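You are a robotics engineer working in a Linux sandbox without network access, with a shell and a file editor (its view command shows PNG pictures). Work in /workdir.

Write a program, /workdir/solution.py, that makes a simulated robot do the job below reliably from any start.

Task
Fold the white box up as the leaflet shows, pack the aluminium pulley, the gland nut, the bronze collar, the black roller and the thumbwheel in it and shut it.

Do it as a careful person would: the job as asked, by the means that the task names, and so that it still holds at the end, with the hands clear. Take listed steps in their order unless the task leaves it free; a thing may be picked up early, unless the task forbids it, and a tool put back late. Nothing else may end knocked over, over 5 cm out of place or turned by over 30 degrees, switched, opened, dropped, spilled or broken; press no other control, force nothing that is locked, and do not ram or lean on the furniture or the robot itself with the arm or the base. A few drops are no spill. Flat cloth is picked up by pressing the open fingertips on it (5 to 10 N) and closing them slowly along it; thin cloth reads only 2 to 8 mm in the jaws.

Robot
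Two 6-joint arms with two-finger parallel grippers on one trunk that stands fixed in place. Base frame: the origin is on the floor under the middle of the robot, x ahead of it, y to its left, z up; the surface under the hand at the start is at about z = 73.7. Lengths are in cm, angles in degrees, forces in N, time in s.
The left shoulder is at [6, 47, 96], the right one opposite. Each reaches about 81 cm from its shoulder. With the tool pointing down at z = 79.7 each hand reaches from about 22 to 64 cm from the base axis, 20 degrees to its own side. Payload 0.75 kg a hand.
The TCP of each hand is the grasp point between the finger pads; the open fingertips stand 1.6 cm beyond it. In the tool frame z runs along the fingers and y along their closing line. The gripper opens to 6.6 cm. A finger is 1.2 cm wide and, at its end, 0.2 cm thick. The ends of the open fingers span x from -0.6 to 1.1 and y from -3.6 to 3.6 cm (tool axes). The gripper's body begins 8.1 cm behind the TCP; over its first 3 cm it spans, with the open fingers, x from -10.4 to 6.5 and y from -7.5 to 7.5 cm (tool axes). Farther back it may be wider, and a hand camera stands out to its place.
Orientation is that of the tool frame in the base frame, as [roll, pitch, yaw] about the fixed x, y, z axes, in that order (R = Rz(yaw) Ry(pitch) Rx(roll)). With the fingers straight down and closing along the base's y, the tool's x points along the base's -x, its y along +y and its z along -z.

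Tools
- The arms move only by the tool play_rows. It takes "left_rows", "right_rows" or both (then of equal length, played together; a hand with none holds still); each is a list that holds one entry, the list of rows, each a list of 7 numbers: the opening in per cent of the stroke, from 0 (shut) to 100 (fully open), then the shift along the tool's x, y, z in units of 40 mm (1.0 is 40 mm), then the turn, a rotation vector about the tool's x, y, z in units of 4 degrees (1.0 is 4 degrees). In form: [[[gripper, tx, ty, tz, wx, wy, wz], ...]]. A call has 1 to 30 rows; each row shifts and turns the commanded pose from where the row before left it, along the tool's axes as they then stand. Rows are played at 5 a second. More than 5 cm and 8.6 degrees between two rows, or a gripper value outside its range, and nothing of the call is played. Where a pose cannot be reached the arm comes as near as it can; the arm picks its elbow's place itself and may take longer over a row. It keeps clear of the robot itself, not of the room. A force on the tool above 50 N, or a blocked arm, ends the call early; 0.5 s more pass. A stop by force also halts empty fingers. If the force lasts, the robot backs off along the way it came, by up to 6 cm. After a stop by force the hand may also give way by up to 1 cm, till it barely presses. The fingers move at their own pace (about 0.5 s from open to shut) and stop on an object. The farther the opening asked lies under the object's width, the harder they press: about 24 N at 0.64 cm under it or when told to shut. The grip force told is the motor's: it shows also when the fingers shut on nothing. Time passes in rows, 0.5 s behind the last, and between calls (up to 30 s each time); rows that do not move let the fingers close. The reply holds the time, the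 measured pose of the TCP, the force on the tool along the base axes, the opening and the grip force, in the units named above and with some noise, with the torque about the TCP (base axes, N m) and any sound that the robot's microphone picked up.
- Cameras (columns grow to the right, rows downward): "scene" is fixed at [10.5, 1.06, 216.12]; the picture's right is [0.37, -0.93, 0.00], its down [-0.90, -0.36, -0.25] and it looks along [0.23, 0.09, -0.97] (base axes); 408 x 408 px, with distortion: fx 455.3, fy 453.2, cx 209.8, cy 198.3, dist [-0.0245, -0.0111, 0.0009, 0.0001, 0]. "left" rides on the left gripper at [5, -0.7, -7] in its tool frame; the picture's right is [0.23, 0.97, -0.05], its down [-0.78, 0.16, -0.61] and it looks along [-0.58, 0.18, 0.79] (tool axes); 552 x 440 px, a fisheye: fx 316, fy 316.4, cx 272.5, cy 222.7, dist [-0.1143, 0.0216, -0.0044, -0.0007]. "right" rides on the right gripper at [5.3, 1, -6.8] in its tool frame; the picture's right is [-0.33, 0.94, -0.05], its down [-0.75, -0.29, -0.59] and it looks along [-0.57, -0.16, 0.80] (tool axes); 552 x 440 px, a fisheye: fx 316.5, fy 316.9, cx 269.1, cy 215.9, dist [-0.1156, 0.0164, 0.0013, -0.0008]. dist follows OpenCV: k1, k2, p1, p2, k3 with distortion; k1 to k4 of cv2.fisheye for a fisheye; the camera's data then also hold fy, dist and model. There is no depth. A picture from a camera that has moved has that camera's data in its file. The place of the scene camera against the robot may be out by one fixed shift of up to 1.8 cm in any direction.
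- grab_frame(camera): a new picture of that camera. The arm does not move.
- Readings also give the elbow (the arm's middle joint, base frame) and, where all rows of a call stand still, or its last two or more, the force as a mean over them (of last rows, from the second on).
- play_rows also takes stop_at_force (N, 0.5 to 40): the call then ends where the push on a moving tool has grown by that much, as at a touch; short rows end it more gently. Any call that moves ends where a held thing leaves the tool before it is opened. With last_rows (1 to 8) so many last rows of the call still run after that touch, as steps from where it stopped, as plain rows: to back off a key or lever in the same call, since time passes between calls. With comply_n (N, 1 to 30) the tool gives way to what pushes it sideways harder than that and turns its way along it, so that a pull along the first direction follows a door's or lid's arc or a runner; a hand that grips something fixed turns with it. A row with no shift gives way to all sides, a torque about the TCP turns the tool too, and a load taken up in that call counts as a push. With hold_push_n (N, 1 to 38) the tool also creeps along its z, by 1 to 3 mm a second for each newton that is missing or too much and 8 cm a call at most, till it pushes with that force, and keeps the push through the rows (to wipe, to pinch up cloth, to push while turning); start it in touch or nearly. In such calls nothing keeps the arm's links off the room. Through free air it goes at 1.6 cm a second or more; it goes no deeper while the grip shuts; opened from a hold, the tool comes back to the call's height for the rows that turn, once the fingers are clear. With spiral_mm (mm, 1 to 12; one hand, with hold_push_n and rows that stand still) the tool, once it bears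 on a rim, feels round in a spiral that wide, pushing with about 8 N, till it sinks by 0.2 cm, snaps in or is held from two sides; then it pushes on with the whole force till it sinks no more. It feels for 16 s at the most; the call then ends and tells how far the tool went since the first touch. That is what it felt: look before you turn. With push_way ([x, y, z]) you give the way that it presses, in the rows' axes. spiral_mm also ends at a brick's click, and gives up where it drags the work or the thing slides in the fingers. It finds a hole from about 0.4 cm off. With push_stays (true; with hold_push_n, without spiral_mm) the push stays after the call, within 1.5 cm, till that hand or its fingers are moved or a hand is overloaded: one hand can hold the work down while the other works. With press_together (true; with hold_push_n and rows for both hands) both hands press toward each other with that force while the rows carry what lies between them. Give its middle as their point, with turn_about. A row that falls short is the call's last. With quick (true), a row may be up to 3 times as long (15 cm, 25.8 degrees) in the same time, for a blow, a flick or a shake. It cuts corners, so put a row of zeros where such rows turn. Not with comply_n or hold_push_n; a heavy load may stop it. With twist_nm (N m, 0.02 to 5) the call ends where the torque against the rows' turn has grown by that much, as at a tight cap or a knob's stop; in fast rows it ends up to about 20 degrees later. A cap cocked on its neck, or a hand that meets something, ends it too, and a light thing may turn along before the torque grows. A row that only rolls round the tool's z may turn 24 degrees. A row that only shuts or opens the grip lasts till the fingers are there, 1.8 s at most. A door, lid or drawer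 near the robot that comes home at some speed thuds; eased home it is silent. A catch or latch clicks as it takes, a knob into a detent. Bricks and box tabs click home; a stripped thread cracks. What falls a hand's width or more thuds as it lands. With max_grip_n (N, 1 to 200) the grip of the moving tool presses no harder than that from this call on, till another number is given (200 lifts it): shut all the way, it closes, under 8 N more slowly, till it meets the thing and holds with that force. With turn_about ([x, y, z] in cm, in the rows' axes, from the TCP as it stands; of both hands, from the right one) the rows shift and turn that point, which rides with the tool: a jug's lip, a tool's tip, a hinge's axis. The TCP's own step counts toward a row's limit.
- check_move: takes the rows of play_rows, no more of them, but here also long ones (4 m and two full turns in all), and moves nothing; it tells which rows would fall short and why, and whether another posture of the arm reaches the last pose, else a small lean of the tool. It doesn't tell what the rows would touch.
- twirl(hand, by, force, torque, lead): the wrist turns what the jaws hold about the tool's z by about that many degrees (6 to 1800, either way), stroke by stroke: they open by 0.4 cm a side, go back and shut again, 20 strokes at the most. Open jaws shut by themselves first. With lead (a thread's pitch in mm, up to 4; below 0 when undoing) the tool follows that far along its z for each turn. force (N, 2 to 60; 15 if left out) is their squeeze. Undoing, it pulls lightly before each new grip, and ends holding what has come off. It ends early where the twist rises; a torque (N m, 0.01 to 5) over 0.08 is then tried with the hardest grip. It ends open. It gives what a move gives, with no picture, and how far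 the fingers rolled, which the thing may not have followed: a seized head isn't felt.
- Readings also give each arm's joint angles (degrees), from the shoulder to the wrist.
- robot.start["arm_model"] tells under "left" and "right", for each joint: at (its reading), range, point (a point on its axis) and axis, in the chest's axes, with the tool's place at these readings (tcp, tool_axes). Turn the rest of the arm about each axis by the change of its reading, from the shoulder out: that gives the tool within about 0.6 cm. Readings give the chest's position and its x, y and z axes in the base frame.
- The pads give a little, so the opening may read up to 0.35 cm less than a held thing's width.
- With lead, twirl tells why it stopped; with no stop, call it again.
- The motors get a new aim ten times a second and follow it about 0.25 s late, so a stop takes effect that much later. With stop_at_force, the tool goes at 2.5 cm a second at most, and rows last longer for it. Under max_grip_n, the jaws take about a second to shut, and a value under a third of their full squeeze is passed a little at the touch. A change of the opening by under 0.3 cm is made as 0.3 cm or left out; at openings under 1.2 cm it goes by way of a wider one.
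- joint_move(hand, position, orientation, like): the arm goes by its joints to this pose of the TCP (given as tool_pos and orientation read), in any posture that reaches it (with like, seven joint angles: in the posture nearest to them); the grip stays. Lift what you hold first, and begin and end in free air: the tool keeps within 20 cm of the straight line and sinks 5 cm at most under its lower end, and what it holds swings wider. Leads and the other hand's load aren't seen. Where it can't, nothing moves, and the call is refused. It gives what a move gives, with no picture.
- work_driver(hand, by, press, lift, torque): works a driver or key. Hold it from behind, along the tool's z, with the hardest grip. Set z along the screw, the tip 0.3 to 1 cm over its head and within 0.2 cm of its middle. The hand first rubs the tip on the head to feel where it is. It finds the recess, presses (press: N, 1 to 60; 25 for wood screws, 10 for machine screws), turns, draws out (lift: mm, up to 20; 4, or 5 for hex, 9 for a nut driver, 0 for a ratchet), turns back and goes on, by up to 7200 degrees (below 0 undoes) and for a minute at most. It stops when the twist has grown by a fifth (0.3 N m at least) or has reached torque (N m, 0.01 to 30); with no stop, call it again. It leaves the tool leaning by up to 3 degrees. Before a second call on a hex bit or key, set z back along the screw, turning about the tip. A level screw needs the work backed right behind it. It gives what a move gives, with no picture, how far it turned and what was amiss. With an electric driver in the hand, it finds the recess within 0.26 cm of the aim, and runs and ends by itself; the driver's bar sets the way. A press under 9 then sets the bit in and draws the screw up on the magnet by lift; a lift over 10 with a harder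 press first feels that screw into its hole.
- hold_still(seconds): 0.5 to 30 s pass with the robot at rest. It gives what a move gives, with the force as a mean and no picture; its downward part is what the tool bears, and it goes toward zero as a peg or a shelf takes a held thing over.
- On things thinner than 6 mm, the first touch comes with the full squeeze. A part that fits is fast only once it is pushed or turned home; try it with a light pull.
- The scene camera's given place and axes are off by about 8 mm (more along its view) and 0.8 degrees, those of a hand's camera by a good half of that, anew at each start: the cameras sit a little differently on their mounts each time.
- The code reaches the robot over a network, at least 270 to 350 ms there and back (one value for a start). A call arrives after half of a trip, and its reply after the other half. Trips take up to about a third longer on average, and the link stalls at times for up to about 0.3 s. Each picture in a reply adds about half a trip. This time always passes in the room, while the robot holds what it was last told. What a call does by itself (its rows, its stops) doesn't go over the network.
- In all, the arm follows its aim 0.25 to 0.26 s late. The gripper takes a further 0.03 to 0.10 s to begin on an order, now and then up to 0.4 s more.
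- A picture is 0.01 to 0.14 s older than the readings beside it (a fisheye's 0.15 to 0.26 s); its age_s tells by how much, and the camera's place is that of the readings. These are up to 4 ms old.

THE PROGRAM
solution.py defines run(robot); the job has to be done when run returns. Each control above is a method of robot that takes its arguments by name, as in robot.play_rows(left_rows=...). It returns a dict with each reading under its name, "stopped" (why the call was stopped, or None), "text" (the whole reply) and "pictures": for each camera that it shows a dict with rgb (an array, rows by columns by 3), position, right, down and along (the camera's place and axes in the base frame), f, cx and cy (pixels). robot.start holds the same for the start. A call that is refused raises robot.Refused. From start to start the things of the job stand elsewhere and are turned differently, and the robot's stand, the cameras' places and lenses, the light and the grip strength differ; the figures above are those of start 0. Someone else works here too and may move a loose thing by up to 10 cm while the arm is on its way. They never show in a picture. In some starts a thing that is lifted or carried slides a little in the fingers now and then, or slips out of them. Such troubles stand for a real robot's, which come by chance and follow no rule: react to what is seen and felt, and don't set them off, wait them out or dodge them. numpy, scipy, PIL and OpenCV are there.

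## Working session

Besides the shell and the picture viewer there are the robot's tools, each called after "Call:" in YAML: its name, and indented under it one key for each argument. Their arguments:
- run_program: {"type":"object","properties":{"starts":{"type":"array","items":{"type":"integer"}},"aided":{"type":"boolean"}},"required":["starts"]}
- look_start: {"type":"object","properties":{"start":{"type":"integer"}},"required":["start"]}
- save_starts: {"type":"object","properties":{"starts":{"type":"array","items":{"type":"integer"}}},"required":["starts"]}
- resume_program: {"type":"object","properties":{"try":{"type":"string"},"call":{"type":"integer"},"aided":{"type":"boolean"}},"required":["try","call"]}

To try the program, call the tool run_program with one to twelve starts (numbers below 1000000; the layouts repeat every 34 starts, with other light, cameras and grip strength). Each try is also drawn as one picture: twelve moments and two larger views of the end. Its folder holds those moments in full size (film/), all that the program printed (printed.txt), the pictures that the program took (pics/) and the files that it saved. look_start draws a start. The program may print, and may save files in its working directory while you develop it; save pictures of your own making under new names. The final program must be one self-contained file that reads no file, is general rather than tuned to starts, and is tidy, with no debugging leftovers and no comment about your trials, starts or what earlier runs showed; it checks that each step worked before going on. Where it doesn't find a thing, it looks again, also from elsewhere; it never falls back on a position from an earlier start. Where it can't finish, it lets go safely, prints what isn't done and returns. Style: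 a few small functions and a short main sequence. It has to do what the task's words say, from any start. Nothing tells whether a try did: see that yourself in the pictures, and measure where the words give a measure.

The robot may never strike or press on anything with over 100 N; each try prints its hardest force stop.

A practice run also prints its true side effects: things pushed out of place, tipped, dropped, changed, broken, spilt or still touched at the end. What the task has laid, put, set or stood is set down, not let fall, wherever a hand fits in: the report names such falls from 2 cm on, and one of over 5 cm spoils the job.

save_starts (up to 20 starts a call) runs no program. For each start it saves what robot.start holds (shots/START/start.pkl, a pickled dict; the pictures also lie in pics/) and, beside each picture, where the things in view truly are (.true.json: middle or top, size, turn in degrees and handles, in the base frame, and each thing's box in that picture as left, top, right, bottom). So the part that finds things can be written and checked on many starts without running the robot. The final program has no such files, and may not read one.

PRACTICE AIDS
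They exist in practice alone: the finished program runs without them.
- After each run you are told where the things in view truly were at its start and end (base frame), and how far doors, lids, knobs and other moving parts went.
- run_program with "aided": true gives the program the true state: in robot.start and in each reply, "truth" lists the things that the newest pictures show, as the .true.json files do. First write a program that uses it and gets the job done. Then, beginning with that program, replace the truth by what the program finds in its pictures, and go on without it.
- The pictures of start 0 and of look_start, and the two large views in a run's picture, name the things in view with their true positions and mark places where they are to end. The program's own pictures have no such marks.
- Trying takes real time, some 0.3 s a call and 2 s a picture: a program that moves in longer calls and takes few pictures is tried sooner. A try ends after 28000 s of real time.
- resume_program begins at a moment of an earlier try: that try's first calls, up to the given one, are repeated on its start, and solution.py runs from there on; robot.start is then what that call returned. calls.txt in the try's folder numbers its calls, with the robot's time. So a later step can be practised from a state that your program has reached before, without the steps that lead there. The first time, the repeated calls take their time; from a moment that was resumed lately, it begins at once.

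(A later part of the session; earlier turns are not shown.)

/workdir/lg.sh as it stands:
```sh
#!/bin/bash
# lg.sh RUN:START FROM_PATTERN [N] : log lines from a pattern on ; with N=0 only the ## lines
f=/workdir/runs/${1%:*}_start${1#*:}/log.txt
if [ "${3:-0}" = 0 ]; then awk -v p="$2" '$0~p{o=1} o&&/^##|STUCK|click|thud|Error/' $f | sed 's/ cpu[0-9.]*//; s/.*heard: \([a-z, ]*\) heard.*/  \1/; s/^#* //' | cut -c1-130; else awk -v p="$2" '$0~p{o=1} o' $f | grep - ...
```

```bash
cd /workdir && cat src/1arm.py src/2box.py
```

```text
"""Fold the white mailer box up, pack the five parts in it and shut it.

The hands' cameras find the flat blank, the leaflet and the parts, and the blank's outline calibrates both arms. For each fold
one hand holds the card down while the other works; the box is first slid, and parts are set aside, till both hands have room.
Lengths are in cm, forces in N, and angles in degrees except for joint angles and yaws, which are in radians.
"""
import contextlib
import copy
import functools
from collections import namedtuple

import cv2
import numpy as np
from scipy.optimize import least_squares
from scipy.spatial import ConvexHull
from scipy.spatial.distance import cdist
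from scipy.spatial.transform import Rotation as Rot

# ---- The arms ----

X, Y, Z = np.eye(3)
SIDE = {'left': 1.0, 'right': -1.0}
OTHER = {'left': 'right', 'right': 'left'}
SHOULDER = {hand: np.array([6, 47 * s, 96]) for hand, s in SIDE.items()}
UPPER_ARM, FOREARM, WRIST_TO_TCP = np.array([5.955, 0.0, 30.0]), 30.0, 19.97
TIP = np.array([0.27, 0.0, 1.58])
TOOL_AXES = np.array([[0, 0, 1.0], [0, 1, 0], [-1, 0, 0]])
JOINT_RANGE = np.radians([[-170, 170], [-100, 67], [20, 174], [-170, 170], [8, 122], [-171, 171]])
STIFFNESS = np.array([80.0, 350, 280, 65, 120, 20])
FRICTION = np.radians([0.25, 0.2, 0.45, 0.08, 0.15, 0.3])
LOAD_FRICTION = np.radians([0, 0.072, 0, 0, 0, 0])
# A joint that is asked for more than this counts as blocked.
MOST_TORQUE = STIFFNESS * np.radians(6.6)
# Balls (middle in tool axes from the fingertips, radius) that cover the open gripper and its cameras.
HAND = np.array([(x, s * y, z, r) for x, y, z, r in [(0, 3.4, -0.5, 0.5), (-0.1, 3.8, -2, 0.9), (-0.3, 4.2, -4, 1.3),
                                                     (-0.5, 5.2, -8, 2.2), (0, 5.4, -11.2, 2.2)] for s in (1, -1)]
                + [(4.8, 0, -9.2, 1.8), (-8, 0, -11.8, 3), (-4, 0, -13.5, 3), (0, 0, -15, 4), (0, 0, -21.5, 4.5)])


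def unit(v):
    return np.asarray(v, float) / np.linalg.norm(v)


def sind(a):
    return np.sin(np.radians(a))


def cosd(a):
    return np.cos(np.radians(a))


def turn(axis, angle):
    """Rotation matrix about a unit axis by an angle in radians."""
    k = np.array([[0, -axis[2], axis[1]], [axis[2], 0, -axis[0]], [-axis[1], axis[0], 0]])
    return np.eye(3) + np.sin(angle) * k + (1 - np.cos(angle)) * k @ k


def rotvec(R):
    return Rot.from_matrix(R).as_rotvec()


def rotmat(v):
    return Rot.from_rotvec(v).as_matrix()


def frame(z, x):
    """Tool orientation with the fingers along z and the camera's side toward x."""
    z = unit(z)
    x = unit(x - z * np.dot(x, z))
    return np.column_stack([x, np.cross(z, x), z])


def chain(hand, q):
    """Joint axes, points on them, fingertip position and tool orientation."""
    s = -SIDE[hand]
    waist = turn(Z, s * q[0])
    shoulder = SHOULDER[hand]
    elbow = shoulder + waist @ turn(Y, q[1]) @ UPPER_ARM
    fore = waist @ turn(Y, q[1] + q[2] - np.pi / 2) @ turn(X, s * q[3])
    wrist = elbow + fore[:, 0] * FOREARM
    R = fore @ turn(Y, q[4]) @ turn(X, s * q[5]) @ TOOL_AXES
    axes = np.array([s * Z, waist[:, 1], waist[:, 1], s * fore[:, 0], fore[:, 1], s * R[:, 2]])
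    return axes, np.array([shoulder, shoulder, elbow, wrist, wrist, wrist]), wrist + R @ (WRIST_TO_TCP * Z + TIP), R


def wrist_from_shoulder(hand, tip, R):
    return tip - R @ (WRIST_TO_TCP * Z + TIP) - SHOULDER[hand]


def solve_joints(hand, tip, R):
    """Joint angles that put the fingertips at a pose, or point the stretched arm at it."""
    s, w = -SIDE[hand], wrist_from_shoulder(hand, tip, R)
    upper, bend = np.linalg.norm(UPPER_ARM), np.arctan2(UPPER_ARM[0], UPPER_ARM[2])
    d = np.clip(np.linalg.norm(w), 1, upper + FOREARM - 0.01)
    lift = np.arccos((upper ** 2 + d ** 2 - FOREARM ** 2) / (2 * upper * d))
    elbow = np.pi - np.arccos((upper ** 2 + FOREARM ** 2 - d ** 2) / (2 * upper * FOREARM))
    arm = [s * np.arctan2(w[1], w[0]), np.arccos(unit(w)[2]) - lift - bend, elbow + bend]
    M = (turn(Z, s * arm[0]) @ turn(Y, arm[1] + arm[2] - np.pi / 2)).T @ R @ TOOL_AXES.T
    return np.array(arm + [s * np.arctan2(M[1, 0], -M[2, 0]), np.arccos(np.clip(M[0, 0], -1, 1)),
                           s * np.arctan2(M[0, 1], M[0, 2])])


def gravity_torque(hand, q):
    axes, points, tip, R = chain(hand, q)
    shoulder, elbow, wrist = points[1:4]
    torque = np.zeros(6)
    for joints, mass, place in ((2, 0.79, 0.31 * shoulder + 0.69 * elbow), (3, 0.73, 0.38 * elbow + 0.62 * wrist),
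                                (6, 0.72, tip + R @ [-1.9, 0, -12.0])):
        torque[:joints] += np.sum(axes * np.cross(place - points, -0.0981 * mass * Z), axis=1)[:joints]
    return torque


def balls(path):
    return np.concatenate([to['tip'] + HAND[:, :3] @ to['R'].T for to in path]), np.tile(HAND[:, 3], len(path))


def gap(these, those):
    """The least distance between two sets of balls."""
    return (cdist(these[0], those[0]) - np.reshape(these[1], (-1, 1)) - those[1]).min()


class Arm:
    """One arm: its readings, its commanded pose and its calibration."""

    def __init__(self, hand, reading):
        self.hand = hand
        self.adjust(np.zeros(11))
        self.lean, self.push, self.grip = np.zeros(6), np.zeros(3), 100.0
        self.read(reading)
        self.command = chain(hand, self.q)[2:]
        self.aim = self.q.copy()
        self.goal = self.pose()

    def adjust(self, errors):
        """Set the joints' offsets and the base's tilt and shift, each in units of its usual size."""
        self.offset = errors[:6] * np.radians([0.6, 0.5, 0.5, 2.5, 2, 2.5])
        self.tilt = rotmat(np.radians([*errors[6:8], 0]) * 0.25)
        self.shift = errors[8:] * 0.3 + SHOULDER[self.hand] - self.tilt @ SHOULDER[self.hand]

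    def read(self, reading):
        h = self.hand
        q = np.radians(np.delete(reading[h + '_joint angles'], 2))
        seen = Rot.from_euler('xyz', reading[h + '_orientation'], degrees=True).as_matrix()
        axes, points, tip, R = chain(h, q)
        A = np.vstack([np.cross(axes, tip - points).T * 0.06, axes.T, np.eye(6)])
        b = np.r_[(reading[h + '_tool_pos'] + seen @ TIP - tip) * 0.06, rotvec(seen @ R.T), np.zeros(6)]
        self.q = q + np.linalg.lstsq(A, b, rcond=None)[0]
        self.width, self.force = reading[h + '_width'], np.array(reading[h + '_ft_force'])

    def pose(self, q=None):
        tip, R = chain(self.hand, (self.q if q is None else q) + self.offset)[2:]
        return self.tilt @ tip + self.shift, self.tilt @ R

    def ideal(self, tip, R, **_):
        return self.hand, (tip - self.shift) @ self.tilt, self.tilt.T @ R

    def joints_for(self, tip, R):
        q = solve_joints(*self.ideal(tip, R)) - self.offset
        if np.any(q < JOINT_RANGE[:, 0]) or np.any(q > JOINT_RANGE[:, 1]):
            raise Stuck(f'the {self.hand} hand cannot reach {np.round(tip, 1)}')
        return q

    def slack(self, path):
        """How much reach, joint travel and waist torque is left along a path, in cm (4 degrees or 0.2 N m count as one)."""
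        q = np.unwrap([solve_joints(*self.ideal(**to)) - self.offset for to in path], axis=0)
        q -= 2 * np.pi * np.round(q.mean(axis=0) / (2 * np.pi))
        reach = max(np.linalg.norm(wrist_from_shoulder(*self.ideal(**to))) for to in path)
        travel = np.minimum(q.min(axis=0) - JOINT_RANGE[:, 0], JOINT_RANGE[:, 1] - q.max(axis=0))
        twist = max(abs(np.cross(to['tip'] - SHOULDER[self.hand], to.get('push', Z))[2]) for to in path) / 100
        return np.r_[59.3 - reach, np.degrees(travel) / 4, (MOST_TORQUE[0] - twist) / 0.2]

    def give(self, way):
        """How far the tips yield along a direction, in cm for each newton."""
        axes, points, tip, _ = chain(self.hand, self.q)
        return np.sum((np.cross(axes, tip - points) @ way) ** 2 / STIFFNESS) / 100

    def rows_to(self, tip, R, grip, push):
        """Rows that bring the true fingertips to a pose, allowing for sag, friction and a wanted push."""
        q = self.joints_for(tip, R)
        self.lean = np.clip(self.lean + (q - self.aim) / np.radians(0.06), -1, 1)
        self.aim, self.goal, self.grip, self.push = q, (tip, R), grip, push
        axes, points = chain(self.hand, q)[:2]
        weight, torque = gravity_torque(self.hand, q), np.cross(axes, tip - points) @ push / 100
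        q = q + (torque / max(1, *np.abs(torque) / MOST_TORQUE) - weight) / STIFFNESS
        q = q + self.lean * (FRICTION + LOAD_FRICTION * np.abs(weight))
        (p0, R0), (p1, R1) = self.command, chain(self.hand, q)[2:]
        self.command = p1, R1
        shift, spin = p1 - R1 @ TIP - p0 + R0 @ TIP, rotvec(R0.T @ R1)
        n = int(max(np.linalg.norm(shift) / 4.8, np.linalg.norm(spin) / np.radians(8.4))) + 1
        return [[float(v) for v in (grip, *(shift @ R0 @ rotmat(spin * i / n) / n / 4), *(np.degrees(spin) / n / 4))]
                for i in range(n)]


class Stuck(Exception):
    """A step cannot be carried out."""


class Unseen(Stuck):
    """A thing shows in none of the pictures."""


class Hands:
    """Both arms. free_air(points) tells how far some points are from everything but the hands."""

    def __init__(self, robot, free_air):
        self.robot, self.free_air = robot, free_air
        self.arm = {h: Arm(h, robot.start) for h in SIDE}
        self.reply, self.clicks = robot.start, 0

    def take(self, reply):
        self.reply = reply
        self.clicks += str(reply.get('heard')).count('click')
        for arm in self.arm.values():
            arm.read(reply)
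        dev_reply(self, reply)  # dev
        if reply['stopped']:
            raise Stuck(reply['stopped'])

    def crowding(self, hand, start, end):
        """How close a swing between two sets of joint angles comes to anything, and how far it sinks, summed along it."""
        arm, (tip, R) = self.arm[hand], self.arm[OTHER[hand]].goal
        path = [dict(zip(('tip', 'R'), arm.pose(q))) for q in np.linspace(start, end, int(10 * np.abs(end - start).max()) + 2)]
        (points, radii), other = balls(path), balls([dict(tip=tip, R=R)])
        gaps = np.minimum(self.free_air(points), (cdist(points, other[0]) - other[1]).min(axis=1)) - radii
        heights = np.array([to['tip'][2] for to in path])
        gaps = np.minimum(gaps.reshape(len(path), -1).min(axis=1), heights - min(heights[[0, -1]]) + 6)
        return np.maximum(2.5 - gaps, 0).sum()

    def swing(self, hand, aim):
        arm = self.arm[hand]
        q = aim - gravity_torque(hand, aim) / STIFFNESS
        tip, R = chain(hand, q)[2:]
        for _ in range(4):
            with contextlib.suppress(self.robot.Refused):
                reply = self.robot.joint_move(hand=hand, position=(tip - R @ TIP).tolist(),
                                              orientation=Rot.from_matrix(R).as_euler('xyz', degrees=True).tolist(),
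                                              like=np.insert(np.degrees(q), 2, 0).tolist())
                arm.lean = np.sign(aim - arm.aim)
                arm.command, arm.aim, arm.goal, arm.push = (tip, R), aim, arm.pose(aim), 0 * Z
                return self.take(reply)
        raise Stuck(f'the {hand} arm finds no way to {np.round(tip, 1)}')

    def go(self, hand, to):
        """Swing by the joints through free air to a waypoint, with the shoulder raised on the way where that is needed."""
        start, end = self.arm[hand].q, self.arm[hand].joints_for(to['tip'], to['R'])
        ways = [[end]] + [[start + t * (end - start) - [0, lift, 0, 0, 0, 0] for t in stops] + [end]
                          for lift in (0.2, 0.45) for stops in ([0.5], [0], [1], [0, 1])]

        def cost(way):
            return sum(3 + self.crowding(hand, a, b) for a, b in zip([start] + way, way))
        dev_way(hand, to, ways, cost)  # dev
        for aim in ways[0] if cost(ways[0]) < 6 else min(ways, key=cost):
            self.swing(hand, aim)

    def park(self, hand):
        rest = np.array([28, 44 * SIDE[hand], 104.0])
        if not np.allclose(self.arm[hand].goal[0], rest):
            self.go(hand, dict(tip=rest, R=frame(-Z, -X)))

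    def play(self, paths, step=2.5, wait=0):
        """Run each hand through its waypoints (dicts of tip, R, grip, push), both hands in step."""
        rows = {h: [] for h in paths}
        for points in zip(*paths.values()):
            legs, n = {}, 1
            for h, to in zip(paths, points):
                arm = self.arm[h]
                p, R = arm.goal
                shift, spin = to.get('tip', p) - p, rotvec(R.T @ to.get('R', R))
                legs[h] = p, shift, R, spin, to.get('grip', arm.grip), arm.push, to.get('push', arm.push) - arm.push
                n = max(n, np.linalg.norm(shift) / step, np.linalg.norm(spin) / np.radians(7), np.linalg.norm(legs[h][-1]) / 4)
            for t in np.linspace(0, 1, int(np.ceil(n)) + 1)[1:]:
                for h, (p, shift, R, spin, grip, push, more) in legs.items():
                    rows[h] += self.arm[h].rows_to(p + t * shift, R @ rotmat(t * spin), grip, push + t * more)
                for h in rows:
                    rows[h] += [[rows[h][-1][0]] + [0.0] * 6] * (max(map(len, rows.values())) - len(rows[h]))
        for h in rows:
            rows[h] += [[rows[h][-1][0]] + [0.0] * 6] * wait
        for i in range(0, max(map(len, rows.values())), 30):
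            self.take(self.robot.play_rows(**{h + '_rows': [rows[h][i:i + 30]] for h in rows}))

    def move(self, hand, step=2.5, wait=0, **to):
        self.play({hand: [to]}, step, wait)

    def follow(self, hand, path, step=1.5):
        """Play a path. A waypoint may name a pause in seconds; shut fingers have to hold something then."""
        ends = sorted({i + 1 for i, to in enumerate(path) if 'pause' in to} | {len(path)})
        for start, end in zip([0] + ends, ends):
            last = path[end - 1]
            self.play({hand: path[start:end]}, step, wait=round(5 * last.get('pause', 0)))
            if 'pause' in last and last['grip'] == 0 and self.arm[hand].width < 0.1:
                raise Stuck(f'the {hand} hand holds nothing')

    def run_path(self, hand, path, step=2.5):
        self.go(hand, path[0])
        self.follow(hand, path, step)

    def open(self, hand):
        """Open the fingers and let the arm come to rest."""
        self.arm[hand].grip = 100
        self.take(self.robot.play_rows(**{hand + '_rows': [[[100] + [0] * 6] * 3]}))

    def let_go(self, *which):
        tips = {hand: self.arm[hand].pose()[0] for hand in which}
        self.play({hand: [dict(push=0 * Z, tip=tip), dict(tip=tip + 10 * Z)] for hand, tip in tips.items()})

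    def retreat(self):
        """Open both hands where they are, draw them back and park them."""
        for hand, arm in sorted(self.arm.items(), key=lambda item: -item[1].push[2]):
            tip, R = arm.pose()
            if tip[2] < 100:
                with contextlib.suppress(Stuck):
                    if arm.width < 3:
                        self.open(hand)
                for way in (4 * Z + 2 * unit(SHOULDER[hand] - tip) - 5 * R[:, 2], 8 * Z, 8 * Z + 4 * unit(tip - SHOULDER[hand])):
                    with contextlib.suppress(Stuck):
                        self.go(hand, dict(tip=tip + way, R=R))
                        break
            with contextlib.suppress(Stuck):
                self.park(hand)


# ---- The box ----

def mirrored(half):
    return half + [(-x, y) for x, y in half[::-1]]


def rim(corners, step=3):
    """Points round a polygon, at most a step apart."""
    return np.concatenate([np.linspace(a, b, int(np.linalg.norm(b - a) / step) + 1, endpoint=False)
                           for a, b in zip(np.array(corners), np.roll(corners, -1, axis=0))])


# The blank in cm from the middle of its floor, x away from the robot and y toward the lid.
# Each panel: its parent, a point on its crease, the way from the crease outward, its outline.
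PANELS = {
    'floor': (None, None, None, mirrored([(10.15, -8.15), (10.15, 8.15)])),
    'front wall': ('floor', (0, -8.15), -Y, mirrored([(10.3, -13.25), (10.3, -8.15)])),
    'wall top': ('front wall', (0, -13.25), -Y, mirrored([(10.0, -13.93), (10.0, -13.25)])),
    'inner wall': ('wall top', (0, -13.93), -Y, mirrored(
        [(4.0, -18.85), (4.1, -19.1), (7.3, -19.1), (7.4, -18.85), (9.7, -18.85), (9.95, -13.93)])),
    'back wall': ('floor', (0, 8.15), Y, mirrored([(10.15, 8.15), (10.15, 13.26)])),
    'lid': ('back wall', (0, 13.26), Y, mirrored([(9.8, 13.26), (9.8, 28.58)])),
    'flap': ('lid', (0, 28.58), Y, mirrored([(9.2, 28.58), (8.2, 32.8)])),
}
for name, s in (('near', -1), ('far', 1)):
    PANELS[name + ' side'] = ('floor', (10.15 * s, 0), s * X, [
        (s * x, y) for x, y in [(10.15, -7.83), (15.27, -7.83), (15.27, 7.83), (10.15, 7.83)]])
    PANELS[name + ' front ear'] = (name + ' side', (12.7 * s, -7.83), -Y, [
        (s * x, y) for x, y in [(10.4, -13.7), (14.1, -13.7), (15.1, -11.9), (15.1, -7.83), (10.4, -7.83)]])
    PANELS[name + ' back ear'] = (name + ' side', (12.7 * s, 7.83), Y, [
        (s * x, y) for x, y in [(10.4, 7.83), (15.1, 7.83), (15.1, 11.8), (14.1, 13.55), (10.4, 13.55)]])
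    PANELS[name + ' wing'] = ('lid', (9.7 * s, 22.3), s * X, [
        (s * x, y) for x, y in [(9.7, 13.7), (11.5, 14.6), (13, 16.25), (14.1, 18.55), (14.1, 26.3), (9.7, 27.8)]])
OUTLINE = mirrored([
    (4.0, -18.85), (4.1, -19.1), (7.3, -19.1), (7.4, -18.85), (9.7, -18.85), (9.95, -13.7), (14.1, -13.7), (15.1, -11.9),
    (15.1, -7.83), (15.27, -7.83), (15.27, 7.83), (15.1, 7.83), (15.1, 11.8), (14.1, 13.55), (9.7, 13.55), (11.5, 14.6),
    (13, 16.25), (14.1, 18.55), (14.1, 26.3), (9.7, 27.8), (9.7, 28.58), (9.2, 28.58), (8.2, 32.8)])
HALF_CARD = 0.15
RIMS = {name: rim([(x, y, 0) for x, y in panel[3]]) for name, panel in PANELS.items()}
CUTS = {name: points[cdist(points[:, :2], rim(OUTLINE, 0.1)).min(axis=1) < 0.1]
        for name in PANELS for points in [rim(RIMS[name], 0.7)]}


class Box:
    """Where the blank lies and how far each of its creases is folded, in degrees."""

    def __init__(self, middle, yaw):
        self.middle, self.yaw = np.array(middle, float), yaw
        self.way = 1.0 if np.cos(yaw) > 0 else -1.0
        self.lid_hand, self.front_hand = list(SIDE)[::int(self.way)]
        self.fold = {name: 0.0 for name in PANELS}

    def axes(self):
        return turn(Z, self.yaw) * [self.way, 1, 1]

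    def at(self, point):
        return self.middle + np.asarray(point) @ self.axes().T

    def local(self, point):
        return (point - self.middle) @ self.axes()

    def holds(self, point):
        return np.all(np.abs(self.local(point)[:2]) < [9.5, 7.2])

    def folded(self, name, flat, **fold):
        """Points of a panel, given as they lie in the flat blank, in the floor's axes."""
        parent, crease, out, _ = PANELS[name]
        if parent is None:
            return np.asarray(flat, float)
        crease, angle = np.array([*crease, 0]), np.radians(fold.get(name, self.fold[name]))
        return self.folded(parent, crease + (flat - crease) @ turn((out[1], -out[0], 0), angle).T, **fold)

    def faces(self):
        """For each panel: points round its rim, and its normal."""
        for name, rim in RIMS.items():
            points = self.at(self.folded(name, np.r_[rim, [rim[0] + Z]]))
            yield points[:-1], points[-1] - points[0]

    def points(self):
        return np.concatenate([points for points, _ in self.faces()])

    def cuts(self):
        """Points along the card's cut edges."""
        return self.at(np.concatenate([self.folded(name, points) for name, points in CUTS.items()]))

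    def place(self):
        return np.array([*self.middle[:2], self.yaw])

    def moved(self, place, fold=()):
        """The same box at another place (x, y, yaw), with some folds changed."""
        box = copy.copy(self)
        box.middle, box.yaw, box.fold = np.array([*place[:2], self.middle[2]]), place[2], self.fold | dict(fold)
        return box
```

```bash
cd /workdir && cat src/5fold.py
```

```text
# ---- Folding ----

CREASE_MOMENT = 1.5
WALL_TOP = np.array([0, -8.15, 5.1])
# Pairs of points on the flat blank's rim, one toward its front and one toward its lid.
OPPOSITE_EDGES = [((0, -18.85), (0, 32.8)), ((-3, -18.85), (12.2, 26.95)), ((13.4, -13.7), (13.4, 13.55)),
                  ((-13.4, -13.7), (-13.4, 13.55)), ((3, -18.85), (13.4, 13.55))]


def at_rest(angle):
    """Where a crease comes to rest after it was folded this far."""
    return max(0.0, 0.59 * (angle - 11.5))


def against_holder(job, hand, path):
    """One hand follows a path while the other pushes back; the box goes where the holding hand goes."""
    holder = job.hands.arm[OTHER[hand]]
    before = holder.pose()[0]
    pushes = [to['push'] * [0.8, 0.8, 0] for to in path]
    job.hands.play({hand: path, holder.hand: [dict(push=holder.push * Z - p / max(1, np.linalg.norm(p) / 13)) for p in pushes]})
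    job.box.middle[:2] += (holder.pose()[0] - before)[:2]


class Arc:
    """The way of one fingertip round a crease that lies on the table."""

    def __init__(self, box, hand, name, along, reach, lean, tilt=0, depth=1.1, slant=0):
        self.box, self.hand, self.reach, self.lean, self.tilt, self.depth = box, hand, reach, lean, tilt, depth
        _, crease, self.out, outline = PANELS[name]
        self.side = toward_box(box, hand) if self.out[0] else X
        self.hinge = np.array([*crease, 0]) + along * np.abs(self.side)
        self.moment, self.slant = CREASE_MOMENT * np.ptp(np.array(outline) @ self.side[:2]), slant * self.side

    def radial(self, angle):
        return self.out * cosd(angle) + Z * sind(angle)

    def at(self, angle, beyond=0.0, up=0.0, push=0 * Z):
        z = -cosd(self.tilt) * self.radial(90 - self.lean) + sind(self.tilt) * self.side
        point = self.hinge + (self.reach + beyond) * self.radial(angle) + up * Z
        return waypoint(self.box, point, z, -self.side, finger=self.out, push=push)

    def behind(self, angle, force=0.0):
        """The fingertip on the panel's outer face, pushing it round."""
        under = np.interp(angle, [0, 50], [0.3 + 0.2 * self.depth, self.depth])
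        return self.at(angle, -under, push=force * self.radial(angle + 90))

    def on_edge(self, angle, force, lift, beyond=0.0):
        """The fingertip pressed square against the panel's cut edge."""
        return self.at(angle, beyond, -0.12, lift * self.radial(angle + 90) - force * (self.radial(angle) + self.slant))

    def onto_edge(self, force):
        """Down to the table just off the flat panel, and in against its edge."""
        return [self.at(0, 0.5, 9), self.at(0, 0.5, 0.3), self.on_edge(0, 0, -5, 0.5), self.on_edge(0, 3, -2.5, 0.2),
                self.on_edge(0, force, -2.5)]

    def outline(self, angle, force=0):
        return [self.at(0, 0.5, 10), self.on_edge(0, force, 0, 1.3)] + [self.behind(a) for a in np.linspace(0, angle, 4)[1:]]


def grips(box):
    """Ways to take hold of the box: by an upright side or, while it is flat, by two opposite edges between both hands."""
    def pinch(hand, side, tilt):
        way = toward_box(box, hand)
        return {hand: [waypoint(box, [*PANELS[side][1], z] - 4 * way, leaning(way, tilt), -way, grip)
                       for z, grip in [(12, 100)] + [(3, 100)] * 3 + [(3, 0)] * 3]}

    def squeeze(front, back, tilt):
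        slant = (back[0] - front[0]) / (back[1] - front[1])
        ends = [Arc(box, hand, wall, x, abs(y - PANELS[wall][1][1]), 12, tilt, slant=slant * np.sign(y))
                for hand, wall, (x, y) in ((box.front_hand, 'front wall', front), (box.lid_hand, 'back wall', back))]
        return {arc.hand: arc.onto_edge(7) + [arc.at(0, 0, 0.4, -6 * (arc.out + arc.slant))] for arc in ends}
    hands = [box.front_hand] if box.fold['lid'] > 5 else [box.front_hand, box.lid_hand]
    sides = [side for side in ('near side', 'far side') if box.fold[side] > 70]
    return ([pinch(hand, side, tilt) for tilt in (15, 33, 45) for hand in hands for side in sides]
            or [squeeze(*edges, tilt) for edges in OPPOSITE_EDGES for tilt in (0, 20)])


def slide_box(job, place):
    """Slide the box to a place, or as far toward it as any grip has room."""
    def rooms(way):
        return np.minimum.accumulate([np.min([job.room(*work) for work in paths.items()], initial=2) for paths in way])
    boxes = [job.box.moved(p) for p in np.linspace(job.box.place(), place, 6)]
    way = max(zip(*map(grips, boxes)), key=lambda way: (np.sum(rooms(way) > 0), rooms(way)[-1]))
    log('   grip room', rooms(way), list(way[0]))  # dev
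    way = way[:max(2, np.sum(rooms(way) > 0))]
    for hand, path in way[0].items():
        job.hands.go(hand, path[0])
    job.hands.play(way[0])
    job.hands.play({hand: [paths[hand][-1] for paths in way] for hand in way[0]}, step=1)
    job.box = boxes[len(way) - 1]
    job.hands.play({hand: path[::-1] for hand, path in way[-1].items()})


def lift_edge(job, arc, force, top):
    """Press a pad against a flat panel's edge and carry the edge up until the crease has taken a set."""
    arm, lift = job.hands.arm[arc.hand], 0.8 * arc.moment / arc.reach
    against_holder(job, arc.hand, arc.onto_edge(0)[:3])
    arc.hinge[2] += np.clip(arm.pose()[0][2] - arm.goal[0][2], -0.5, 0.1)
    against_holder(job, arc.hand, arc.onto_edge(0.55 * force)[3:])
    against_holder(job, arc.hand, [arc.on_edge(0, force, -2.5)])
    against_holder(job, arc.hand, [arc.on_edge(a, force, lift * min(a / 10, 1)) for a in np.linspace(0, top, 10)]
                   + [arc.at(top, 0.2), arc.at(top, 1.3), arc.at(top / 2, 1.3)])


def push_round(job, hand, pose, angles, force):
    """Follow pose(angle, force) through the angles, adding force wherever the fingertip lags."""
    arm, most = job.hands.arm[hand], 2 * force + 12
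    for i, (a, b) in enumerate(zip(angles + angles[-1:] * 4, angles[1:] + angles[-1:] * 4)):
        against_holder(job, hand, [pose(t, force) for t in np.linspace(a, b, int((b - a) / 8) + 2)[1:]])
        way = pose(b, 1)['push']
        lag = (pose(b, 0)['tip'] - arm.pose()[0]) @ way
        if i >= len(angles) - 2 and lag < 0.3:
            break
        force = np.clip(force + 0.9 * lag / arm.give(way), 0, most)
    return force


def fold_over(job, arc, angle):
    """Get under a raised edge, fold the panel over by an angle and keep it there a moment."""
    low, rest = 15 / arc.reach, at_rest(angle)
    job.hands.play({arc.hand: [arc.at(low, 1.3), arc.behind(low)]})
    angles = [*np.linspace(low, 0.85 * angle, 5), angle]
    force = push_round(job, arc.hand, arc.behind, angles, arc.moment / (arc.reach - arc.depth))
    back = rest - 60 / arc.reach
    path = [arc.behind(a, force * max(0, a - rest) / (angle - rest)) for a in [angle] * 10 + [*np.linspace(angle, back, 9)]]
    against_holder(job, arc.hand, path + [arc.at(back, 1.5), arc.at(back, 1.5, 4)])
    return force


def side_arc(box, name):
    return Arc(box, box.front_hand, name, along=-3, reach=5.12, lean=12, tilt=32 if name == 'far side' else 16)


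def side_path(box, name):
    return side_arc(box, name).outline(162, 18)


def raise_side(job, name, attempt):
    arc = side_arc(job.box, name)
    if job.box.fold[name] < 35:
        lift_edge(job, arc, 18 + 2.5 * attempt, 42)
    if fold_over(job, arc, 162) < 6:
        raise Stuck(f'the {name} has not come up')


def on_panel(box, name, point, z, x, grip, fold):
    """A waypoint, given in the flat blank's axes, that rides on a panel."""
    p, z, x = box.at(box.folded(name, np.array(point) + np.array([0 * X, z, x]), **fold))
    return dict(tip=p, R=frame(z - p, x - p), grip=grip, push=0 * Z)


def roll_path(at, first, top, rest, pause):
    """Shut the fingers on a panel, roll it round its crease, keep it there a while and let it go at rest."""
    path = [at(first, 0) | dict(pause=0.6)] + [at(a, 0) for a in np.linspace(first, top, 12)[1:]]
    path += [at(top, 0) | dict(pause=pause)] + [at(a, 0) for a in np.linspace(top, rest, 6)[1:]]
    return path + [at(rest, 50) | dict(pause=0.4), at(rest, 50, 6.5)]


def ear_path(box, name):
    side, (x, _), out, _ = PANELS[name]
    s, now = np.sign(x), box.fold[name]

    def at(angle, grip, up=0.0):
        return on_panel(box, name, (13.5 + up) * s * X + 11.6 * out, -s * X, s * out, grip, {name: angle, side: 88.5})
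    first = max(now, 0)
    bent = first + 0.6 * (now - first)
    take = [to | dict(R=at(first, 0)['R']) for to in (at(bent, 100, 7), at(bent, 100), at((bent + first) / 2, 60))]
    return take + roll_path(at, first, 163, 86, 0)


def front_arcs(box):
    return Arc(box, box.front_hand, 'wall top', 0, 5.6, 20), Arc(box, box.front_hand, 'front wall', 0, 10.4, 35, depth=2.8)


def roll_pose(box, angle, force):
    """The inner finger on the inner wall, at an angle from the upright round the place where the wall's top will be."""
    radius = np.interp(angle, [-115, -90, -65, -35, 0, 105, 132, 152], [6.6, 3.9, 2.3, 1.5, 1.3, 1.3, 2.85, 4.85])
    way = np.interp(angle, [-115, -65, 0, 56, 73, 132, 152], [35, 75, 105, 153, 188, 202, 220])
    z = leaning(Y, np.interp(angle, [90, 150], [35, 0]))
    push = -force * leaning(-Y, way)
    push[1] = min(push[1], 4.5 + 0.15 * push[2])
    return waypoint(box, WALL_TOP - radius * leaning(-Y, angle), z, -X, 55, finger=Y, push=push)


def latch_pose(box, z, grip, force=0.0, down=0.0):
    """The fingers astride the double wall."""
    return waypoint(box, [0, -7.8, z], -Z, -X, grip, push=-force * Y - down * Z)


def front_path(box, _):
    top, wall = front_arcs(box)
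    return top.outline(50) + wall.outline(90) + [roll_pose(box, a, 0) for a in (-115, 0, 105, 152)] + seating_path(box)[:1]


def roll_wall_top(job):
    """Work the fingertip round the wall's narrow top, with more force where it makes little headway. Tells if it got round."""
    box, hand = job.box, job.box.front_hand
    push_round(job, hand, functools.partial(roll_pose, box), [-115, 0], 5)
    force, angle = 8, -90
    for _ in range(18):
        tip, R = job.hands.arm[hand].pose()
        _, y, z = box.local(tip + 1.8 * R[:, 1] * np.sign(R[:, 1] @ box.axes() @ Y)) - WALL_TOP
        before, angle = angle, np.degrees(np.arctan2(y, z))
        too_straight = angle < np.interp(force, [12, 15, 34], [-90, 12, 35])
        if too_straight or angle > (90 if force < 20 else 105):
            break
        force = min(force + 3.5 * (angle - before < 10), 34)
        against_holder(job, hand, [roll_pose(box, angle + 8, force)])
    return angle > 86


def bend_wall_top(job):
    """With a longer lever, put a first bend into a front wall that has come up all in one piece."""
    def pose(angle, force):
        return waypoint(box, WALL_TOP - 4 * leaning(-Y, angle), leaning(Y, 35), -X, 100, Y, -force * leaning(-Y, angle + 90))
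    box, hand = job.box, job.box.front_hand
    against_holder(job, hand, [roll_pose(box, -70, 0), pose(-40, 0), pose(-10, 0)])
    push_round(job, hand, pose, [-10, 20, 50, 85], 5)
    against_holder(job, hand, [pose(angle, 0) for angle in range(70, -91, -20)] + [roll_pose(box, -115, 0)])


def stand_front_wall(job, attempt):
    """Raise the front wall till the inner wall hangs over the ears, with the inner finger on it."""
    box, hand = job.box, job.box.front_hand
    top, wall = front_arcs(box)
    if sum(box.fold[name] for name in FRONT) > 120:
        outer = Arc(box, hand, 'front wall', 0, 5.1, 35, depth=1.6)
        job.hands.play({hand: [outer.at(15, 5, 9), outer.at(15, 5), outer.behind(35)]})
        force = push_round(job, hand, outer.behind, [35, 65, 86], 2)
        job.hands.play({hand: [waypoint(box, [0, -8.4, 3.5], leaning(Y, 35), -X, g, -Y, force * Y) for g in (85, 70, 55, 55)]})
        return
    if box.fold['front wall'] < 25:
        lift_edge(job, top, 20 + attempt, 50)
        fold_over(job, wall, 90)
    first, away = roll_pose(box, -115, 0), box.axes() @ -Y
    job.hands.play({hand: [dict(first, tip=first['tip'] + 4.5 * away + up * Z) for up in (9, 0)] + [first]})
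    if not roll_wall_top(job):
        bend_wall_top(job)
        if not roll_wall_top(job):
            raise Stuck('the inner wall does not go over the ears')


def latch_inner_wall(job):
    """Squeeze and push the inner wall's foot along the floor; then, with the grip eased, draw its tabs down into their slots."""
    box, hand = job.box, job.box.front_hand
    arm = job.hands.arm[hand]
    for force in (8, 16, 22, 25, 25, 25):
        against_holder(job, hand, [latch_pose(box, 1.4, 0, force, -0.2 * force)] * 5)
        if arm.width < 0.4:
            raise Stuck('the front wall has not come up')
        if arm.width < 1:
            break
    against_holder(job, hand, [latch_pose(box, 1.4, 0, 14)] + [latch_pose(box, 1.4, 19, 14, 3)] * 4)
    for z, force, down in ((1.1, 14, 9), (0.8, 13, 10), (0.5, 10, 9)):
        against_holder(job, hand, [latch_pose(box, z, 19, force, down)] * 3)
    against_holder(job, hand, [latch_pose(box, 0.5, 19), *[latch_pose(box, 0.6, 100)] * 4, latch_pose(box, 9, 100)])


def seating_path(box):
    """The shut fingertips press on the inner edge of the wall's top, which drives the tabs fully home."""
    return [waypoint(box, [0, -7.6, z], -Z, 0.7 * Y - X, 0, push=-force * Z)
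            for z, force in ((9, 0), (6, 0), (5.3, 0), *[(5.3, 26)] * 3, (5.3, 0), (9, 0))]


def close_front(job, _, attempt):
    clicks = job.hands.clicks
    if clicks and job.box.fold['front wall'] > 78:
        return
    stand_front_wall(job, attempt)
    push_round(job, job.box.front_hand, functools.partial(roll_pose, job.box), [115, 132, 141, 146, 150], 11)
    latch_inner_wall(job)
    job.hands.follow(job.box.front_hand, seating_path(job.box))
    if job.hands.clicks == clicks:
        raise Stuck('the tabs of the inner wall have not clicked home')


def flap_pose(box, wall, lid, flap, grip=0, back=0.0, inside=0.0):
    return on_panel(box, 'flap', [0, 30.4 + back, inside], -Y, -X, grip, {'back wall': wall, 'lid': lid, 'flap': flap})


def lid_arc(box):
    """The lid is lifted by the slanting end of a wing, since its flap would buckle."""
    return Arc(box, box.lid_hand, 'lid', 12.2, 13.86, 25, slant=0.34)


def back_wall_path(box):
    """Get under the flap's raised edge, lift the lid, take it by the flap and pull the back wall up with it."""
    arc = Arc(box, box.lid_hand, 'lid', 0, 19.54, 25)
    path = [arc.at(0, 1.3, 16), arc.at(1.5, 1.3)]
    path += [arc.at(a, np.interp(a, [1.5, 8, 25, 55], [-0.5, -1.4, -1.5, -2.4])) for a in (1.5, 8, 16, 25, 35, 45, 55, 65)]
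    path += [flap_pose(box, 0, 65, 8, g, inside=0.031 * g) for g in (100, 80, 60, 40, 20)]
    path += [flap_pose(box, 0, 65, 8) | dict(pause=0.6)]
    up = [flap_pose(box, b, np.interp(b, [0, 70], [65, 16]), 0) for b in np.linspace(10, 86, 8)]
    path += [to | dict(push=-7 * to['R'][:, 2]) for to in up]
    path += [path[-1] | dict(pause=4)] + [flap_pose(box, b, 18, 0) for b in (70, 54)]
    return path + [flap_pose(box, 54, 18, 0, 70) | dict(pause=0.6), flap_pose(box, 54, 18, 0, 70, 6)]


def lid_path(box, _):
    return lid_arc(box).outline(60) + back_wall_path(box)


def raise_lid(job, _, attempt):
    arc = lid_arc(job.box)
    if job.box.folded('flap', 32.8 * Y)[2] < 6:
        lift_edge(job, arc, 13 + 2 * attempt, 60)
    job.hands.follow(arc.hand, [arc.at(0, 7, 16)] + back_wall_path(job.box))


def wing_path(box, name):
    out, now = PANELS[name][2], max(box.fold[name], 0)

    def at(angle, grip, up=0.0):
        return on_panel(box, name, 13 * out + (25.3 + up) * Y, -Y * cosd(27) - out * sind(27), -out, grip, {name: angle})
    wide = 100 if now < 45 else 60
    return [at(now, wide, 6), at(now, wide)] + roll_path(at, now, 158, 88, 5)


def flap_path(box, name):
    """The lid is dipped toward the end of the roll, to give the wrist room."""
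    wall, lid, now, rest = box.fold['back wall'], box.fold['lid'], max(box.fold[name], 0), 73

    def at(angle, grip, back=0.0):
        return flap_pose(box, np.interp(angle, [rest, 130], [wall, 10]), np.interp(angle, [rest, 130], [lid, 8]), angle, grip, back)
    return [at(now, 100, 7), at(now, 100)] + roll_path(at, now, 130, rest, 6)


def wrench_pose(box, lid, force=0.0):
    """The lower finger on the back wall, the upper one on the lid, which is folded by an angle."""
    low = np.array([0, 8.3, 4.0])
    way, out = -Y * sind(lid) + Z * cosd(lid), Y * cosd(lid) + Z * sind(lid)
    start = np.array([0, 8.15, 5.11]) + 0.15 * out - low
    across = unit(start + way * (np.sqrt(6.6 ** 2 - (start @ out) ** 2) - start @ way))
    return waypoint(box, low + 3.3 * across, np.cross(X, across), -X, push=-force * out)


def front_pose(box, y, z, force=0.0):
    """The leading corners of both fingertips at a place before the box."""
    return waypoint(box, [0, y - 0.49, z - 0.85], leaning(Y, 60), -Y, push=force * Y)


def tuck_pose(box, lid, flap, force=0.0):
    _, y, z = box.folded('flap', np.array([0, 30.8, -0.15]), **{'back wall': 90, 'lid': lid, 'flap': flap})
    return front_pose(box, y, z, force)


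def stop_path(box, _):
    return [front_pose(box, -12, 12), front_pose(box, -11, 4.3), front_pose(box, -8.3, 4.3)]


def sweep_path(box, _):
    """In under the lid from behind, which stands it and the back wall up, and on round the lid's crease."""
    path = [waypoint(box, [0, y, z], -Y * cosd(a) - Z * sind(a), -X, g) for y, z, a, g in
            ((33, 18, 25, 0), (33, 7.5, 12, 0), (20, 8, 12, 0), (14, 8.5, 16, 0), (11, 8, 20, 40), (9.5, 7, 22, 100))]
    return path + [wrench_pose(box, 35, 3), wrench_pose(box, 90)]


def shut_lid(job, name, _):
    hands, box = job.hands, job.box
    back, front = box.lid_hand, box.front_hand
    hands.follow(back, sweep_path(box, name)[:-1])
    force = push_round(job, back, functools.partial(wrench_pose, box), [35, 50, 64], 4)
    hands.play({front: [front_pose(box, -12, 4.3), front_pose(box, -12, 9), tuck_pose(box, 64, 50)]})
    for lid, flap, push in ((64, 75, 0), (64, 95, 3), (64, 112, 6), (71, 106, 5), (78, 99, 4), (78, 99, 4)):
        hands.play({back: [wrench_pose(box, lid, force)], front: [tuck_pose(box, lid, flap, push)]}, step=0.5)
    hands.play({back: [wrench_pose(box, 83, force + 2)]})
    hands.play({front: [front_pose(box, -11, 7)]})
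    home = wrench_pose(box, 90, 10)
    hands.play({back: [wrench_pose(box, 90, force), home, dict(tip=home['tip'] + box.axes() @ (0.8 * Y))]}, wait=20)
    hands.let_go(back)


# A step of the leaflet. The hand at the lid's end (or else the front's) goes to the start of path(box, name) and does
# work(job, name, attempt), or just follows the path, while the other one has followed hold(box, hand). The folds then
# come to rest as in result.
Step = namedtuple('Step', 'name at_lid hold path work result')


def pressing(x, y):
    return functools.partial(hold_path, spot=(x, y))


FRONT = ('front wall', 'wall top', 'inner wall')
FOLDS = [
    *[Step(f'{end} side', False, pressing(x, -2.5), side_path, raise_side,
           {f'{end} side': 90, f'{end} front ear': -40, f'{end} back ear': -40}) for end, x in (('far', -5), ('near', 5))],
    *[Step(ear, 'back' in ear, pressing(0, -16 if 'back' in ear else 16), ear_path, None, {ear: 85})
      for ear in ('near front ear', 'near back ear', 'far back ear', 'far front ear')],
    Step('front wall', False, pressing(0, 5), front_path, close_front, dict.fromkeys(FRONT, 90)),
    Step('back wall', True, pressing(0, -2.5), lid_path, raise_lid, {'back wall': 35, 'lid': 22}),
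    *[Step(wing, True, pressing(0, -2.5), wing_path, None, {wing: 90}) for wing in ('far wing', 'near wing')],
    Step('flap', True, pressing(0, -2.5), flap_path, None, {'flap': 75}),
]
SHUT = Step('lid', True, stop_path, sweep_path, shut_lid, {'back wall': 89, 'lid': 92})


def worker(step, box):
    return box.lid_hand if step.at_lid else box.front_hand


def step_paths(step, box):
    hand = worker(step, box)
    return {hand: step.path(box, step.name), OTHER[hand]: step.hold(box, OTHER[hand])[1:]}
```

```bash
cd /workdir && ./lg.sh 066:146 'STEP flap' 0 | tail -40; ls runs/066_start146/pics | tail -50 | grep png | tr '\n' ' '; cat mk.sh; ls dev
```

```text
926 STEP flap
926 slide [34.4 4.1 -8.1] room 2.2
954 look p68 box[34.4 3.9 -7.7] B=34 Lid=27 Fl=0 
964 glance p69 box[34.3 3.9 -8.1] B=34 Lid=27 Fl=0 
1010 look p71 box[34.4 3.9 -7.2] B=12 Lid=25 Fl=75 
1010 slide [33.3 2.0 -8.8] room 2.2
1037 look p73 box[33.3 2.0 -8.4] B=12 Lid=24 Fl=75 
1037 STEP PULLEY
1040 part pulley[28 54] 
1040 move aluminium pulley left [28 54 74] [29 -1 74] tilt 18
1079 look p76 box[33.3 2.0 -8.4] B=13 Lid=23 Fl=75 
1079 STEP NUT
1082 part nut[42 -36] 
1082 move gland nut right [42 -36 74] [29 7 74] tilt 18
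1119 look p79 box[33.3 2.0 -8.4] B=14 Lid=22 Fl=75 
1119 STEP COLLAR
  STUCK the bronze collar is not to be seen
1270 look p114 box[33.3 2.0 -8.4] B=14 Lid=22 Fl=75 
1319 part collar[33 43] 
1319 move bronze collar left [33 43 74] [39 5 74] tilt 18
1358 look p128 box[33.3 2.0 -8.4] B=14 Lid=22 Fl=75 
1358 STEP ROLLER
1362 part roller[52 -25] 
1362 move black roller right [52 -25 74] [37 -2 74] tilt 18
1395 look p131 box[33.3 2.0 -8.4] B=14 Lid=22 Fl=75 
1395 STEP THUMBWHEEL
1399 part thumbwheel[52 -33] 
1399 move thumbwheel right [52 -33 74] [34 3 74] tilt 18
1437 look p134 box[33.3 2.0 -8.4] B=14 Lid=23 Fl=75 
1437 STEP lid
1437 slide [38.4 2.4 -4.7] room 2.2
1465 look p136 box[37.2 2.5 -2.8] B=12 Lid=23 
1474 glance p137 box[37.2 2.6 -2.8] B=12 Lid=23 
1528 look p139 box[37.2 2.6 -2.5] B=88 Lid=88 
1528 END
687_left.png 690_left.png 693_left.png 696_left.png 699_left.png 702_left.png 706_right.png 709_right.png 713_right.png 716_right.png 719_right.png 723_left.png 735_left.png 739_right.png 743_right.png 755_left.png 759_right.png 763_right.png 775_left.png 779_right.png 789_left.png 793_right.png 799_left.png 820_left.png 825_right.png #!/bin/bash
cd /workdir; cat src/[1-9]*.py dev/devlog.py dev/wrap.py "$@" > solution.py && python -c "import ast;ast.parse(open('solution.py').read())"
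arm.py
base0.py
box.py
cam.py
cheat.py
devlog.py
dry.py
e1.py
e10.py
e11.py
e12.py
e13.py
e14.py
e15.py
e16.py
e17.py
e18.py
e19.py
e2.py
e20.py
e21.py
e22.py
e23.py
e2lib.py
e3.py
e4.py
e5.py
e6.py
e7.py
e8.py
e9.py
flat.py
kin.py
lid.py
p0.py
pack.py
see.py
steps.py
wrap.py
x0.py
x1.py
y0.py
y1.py
y10.py
y11.py
y2.py
y3.py
y4.py
y5.py
y9.py
```

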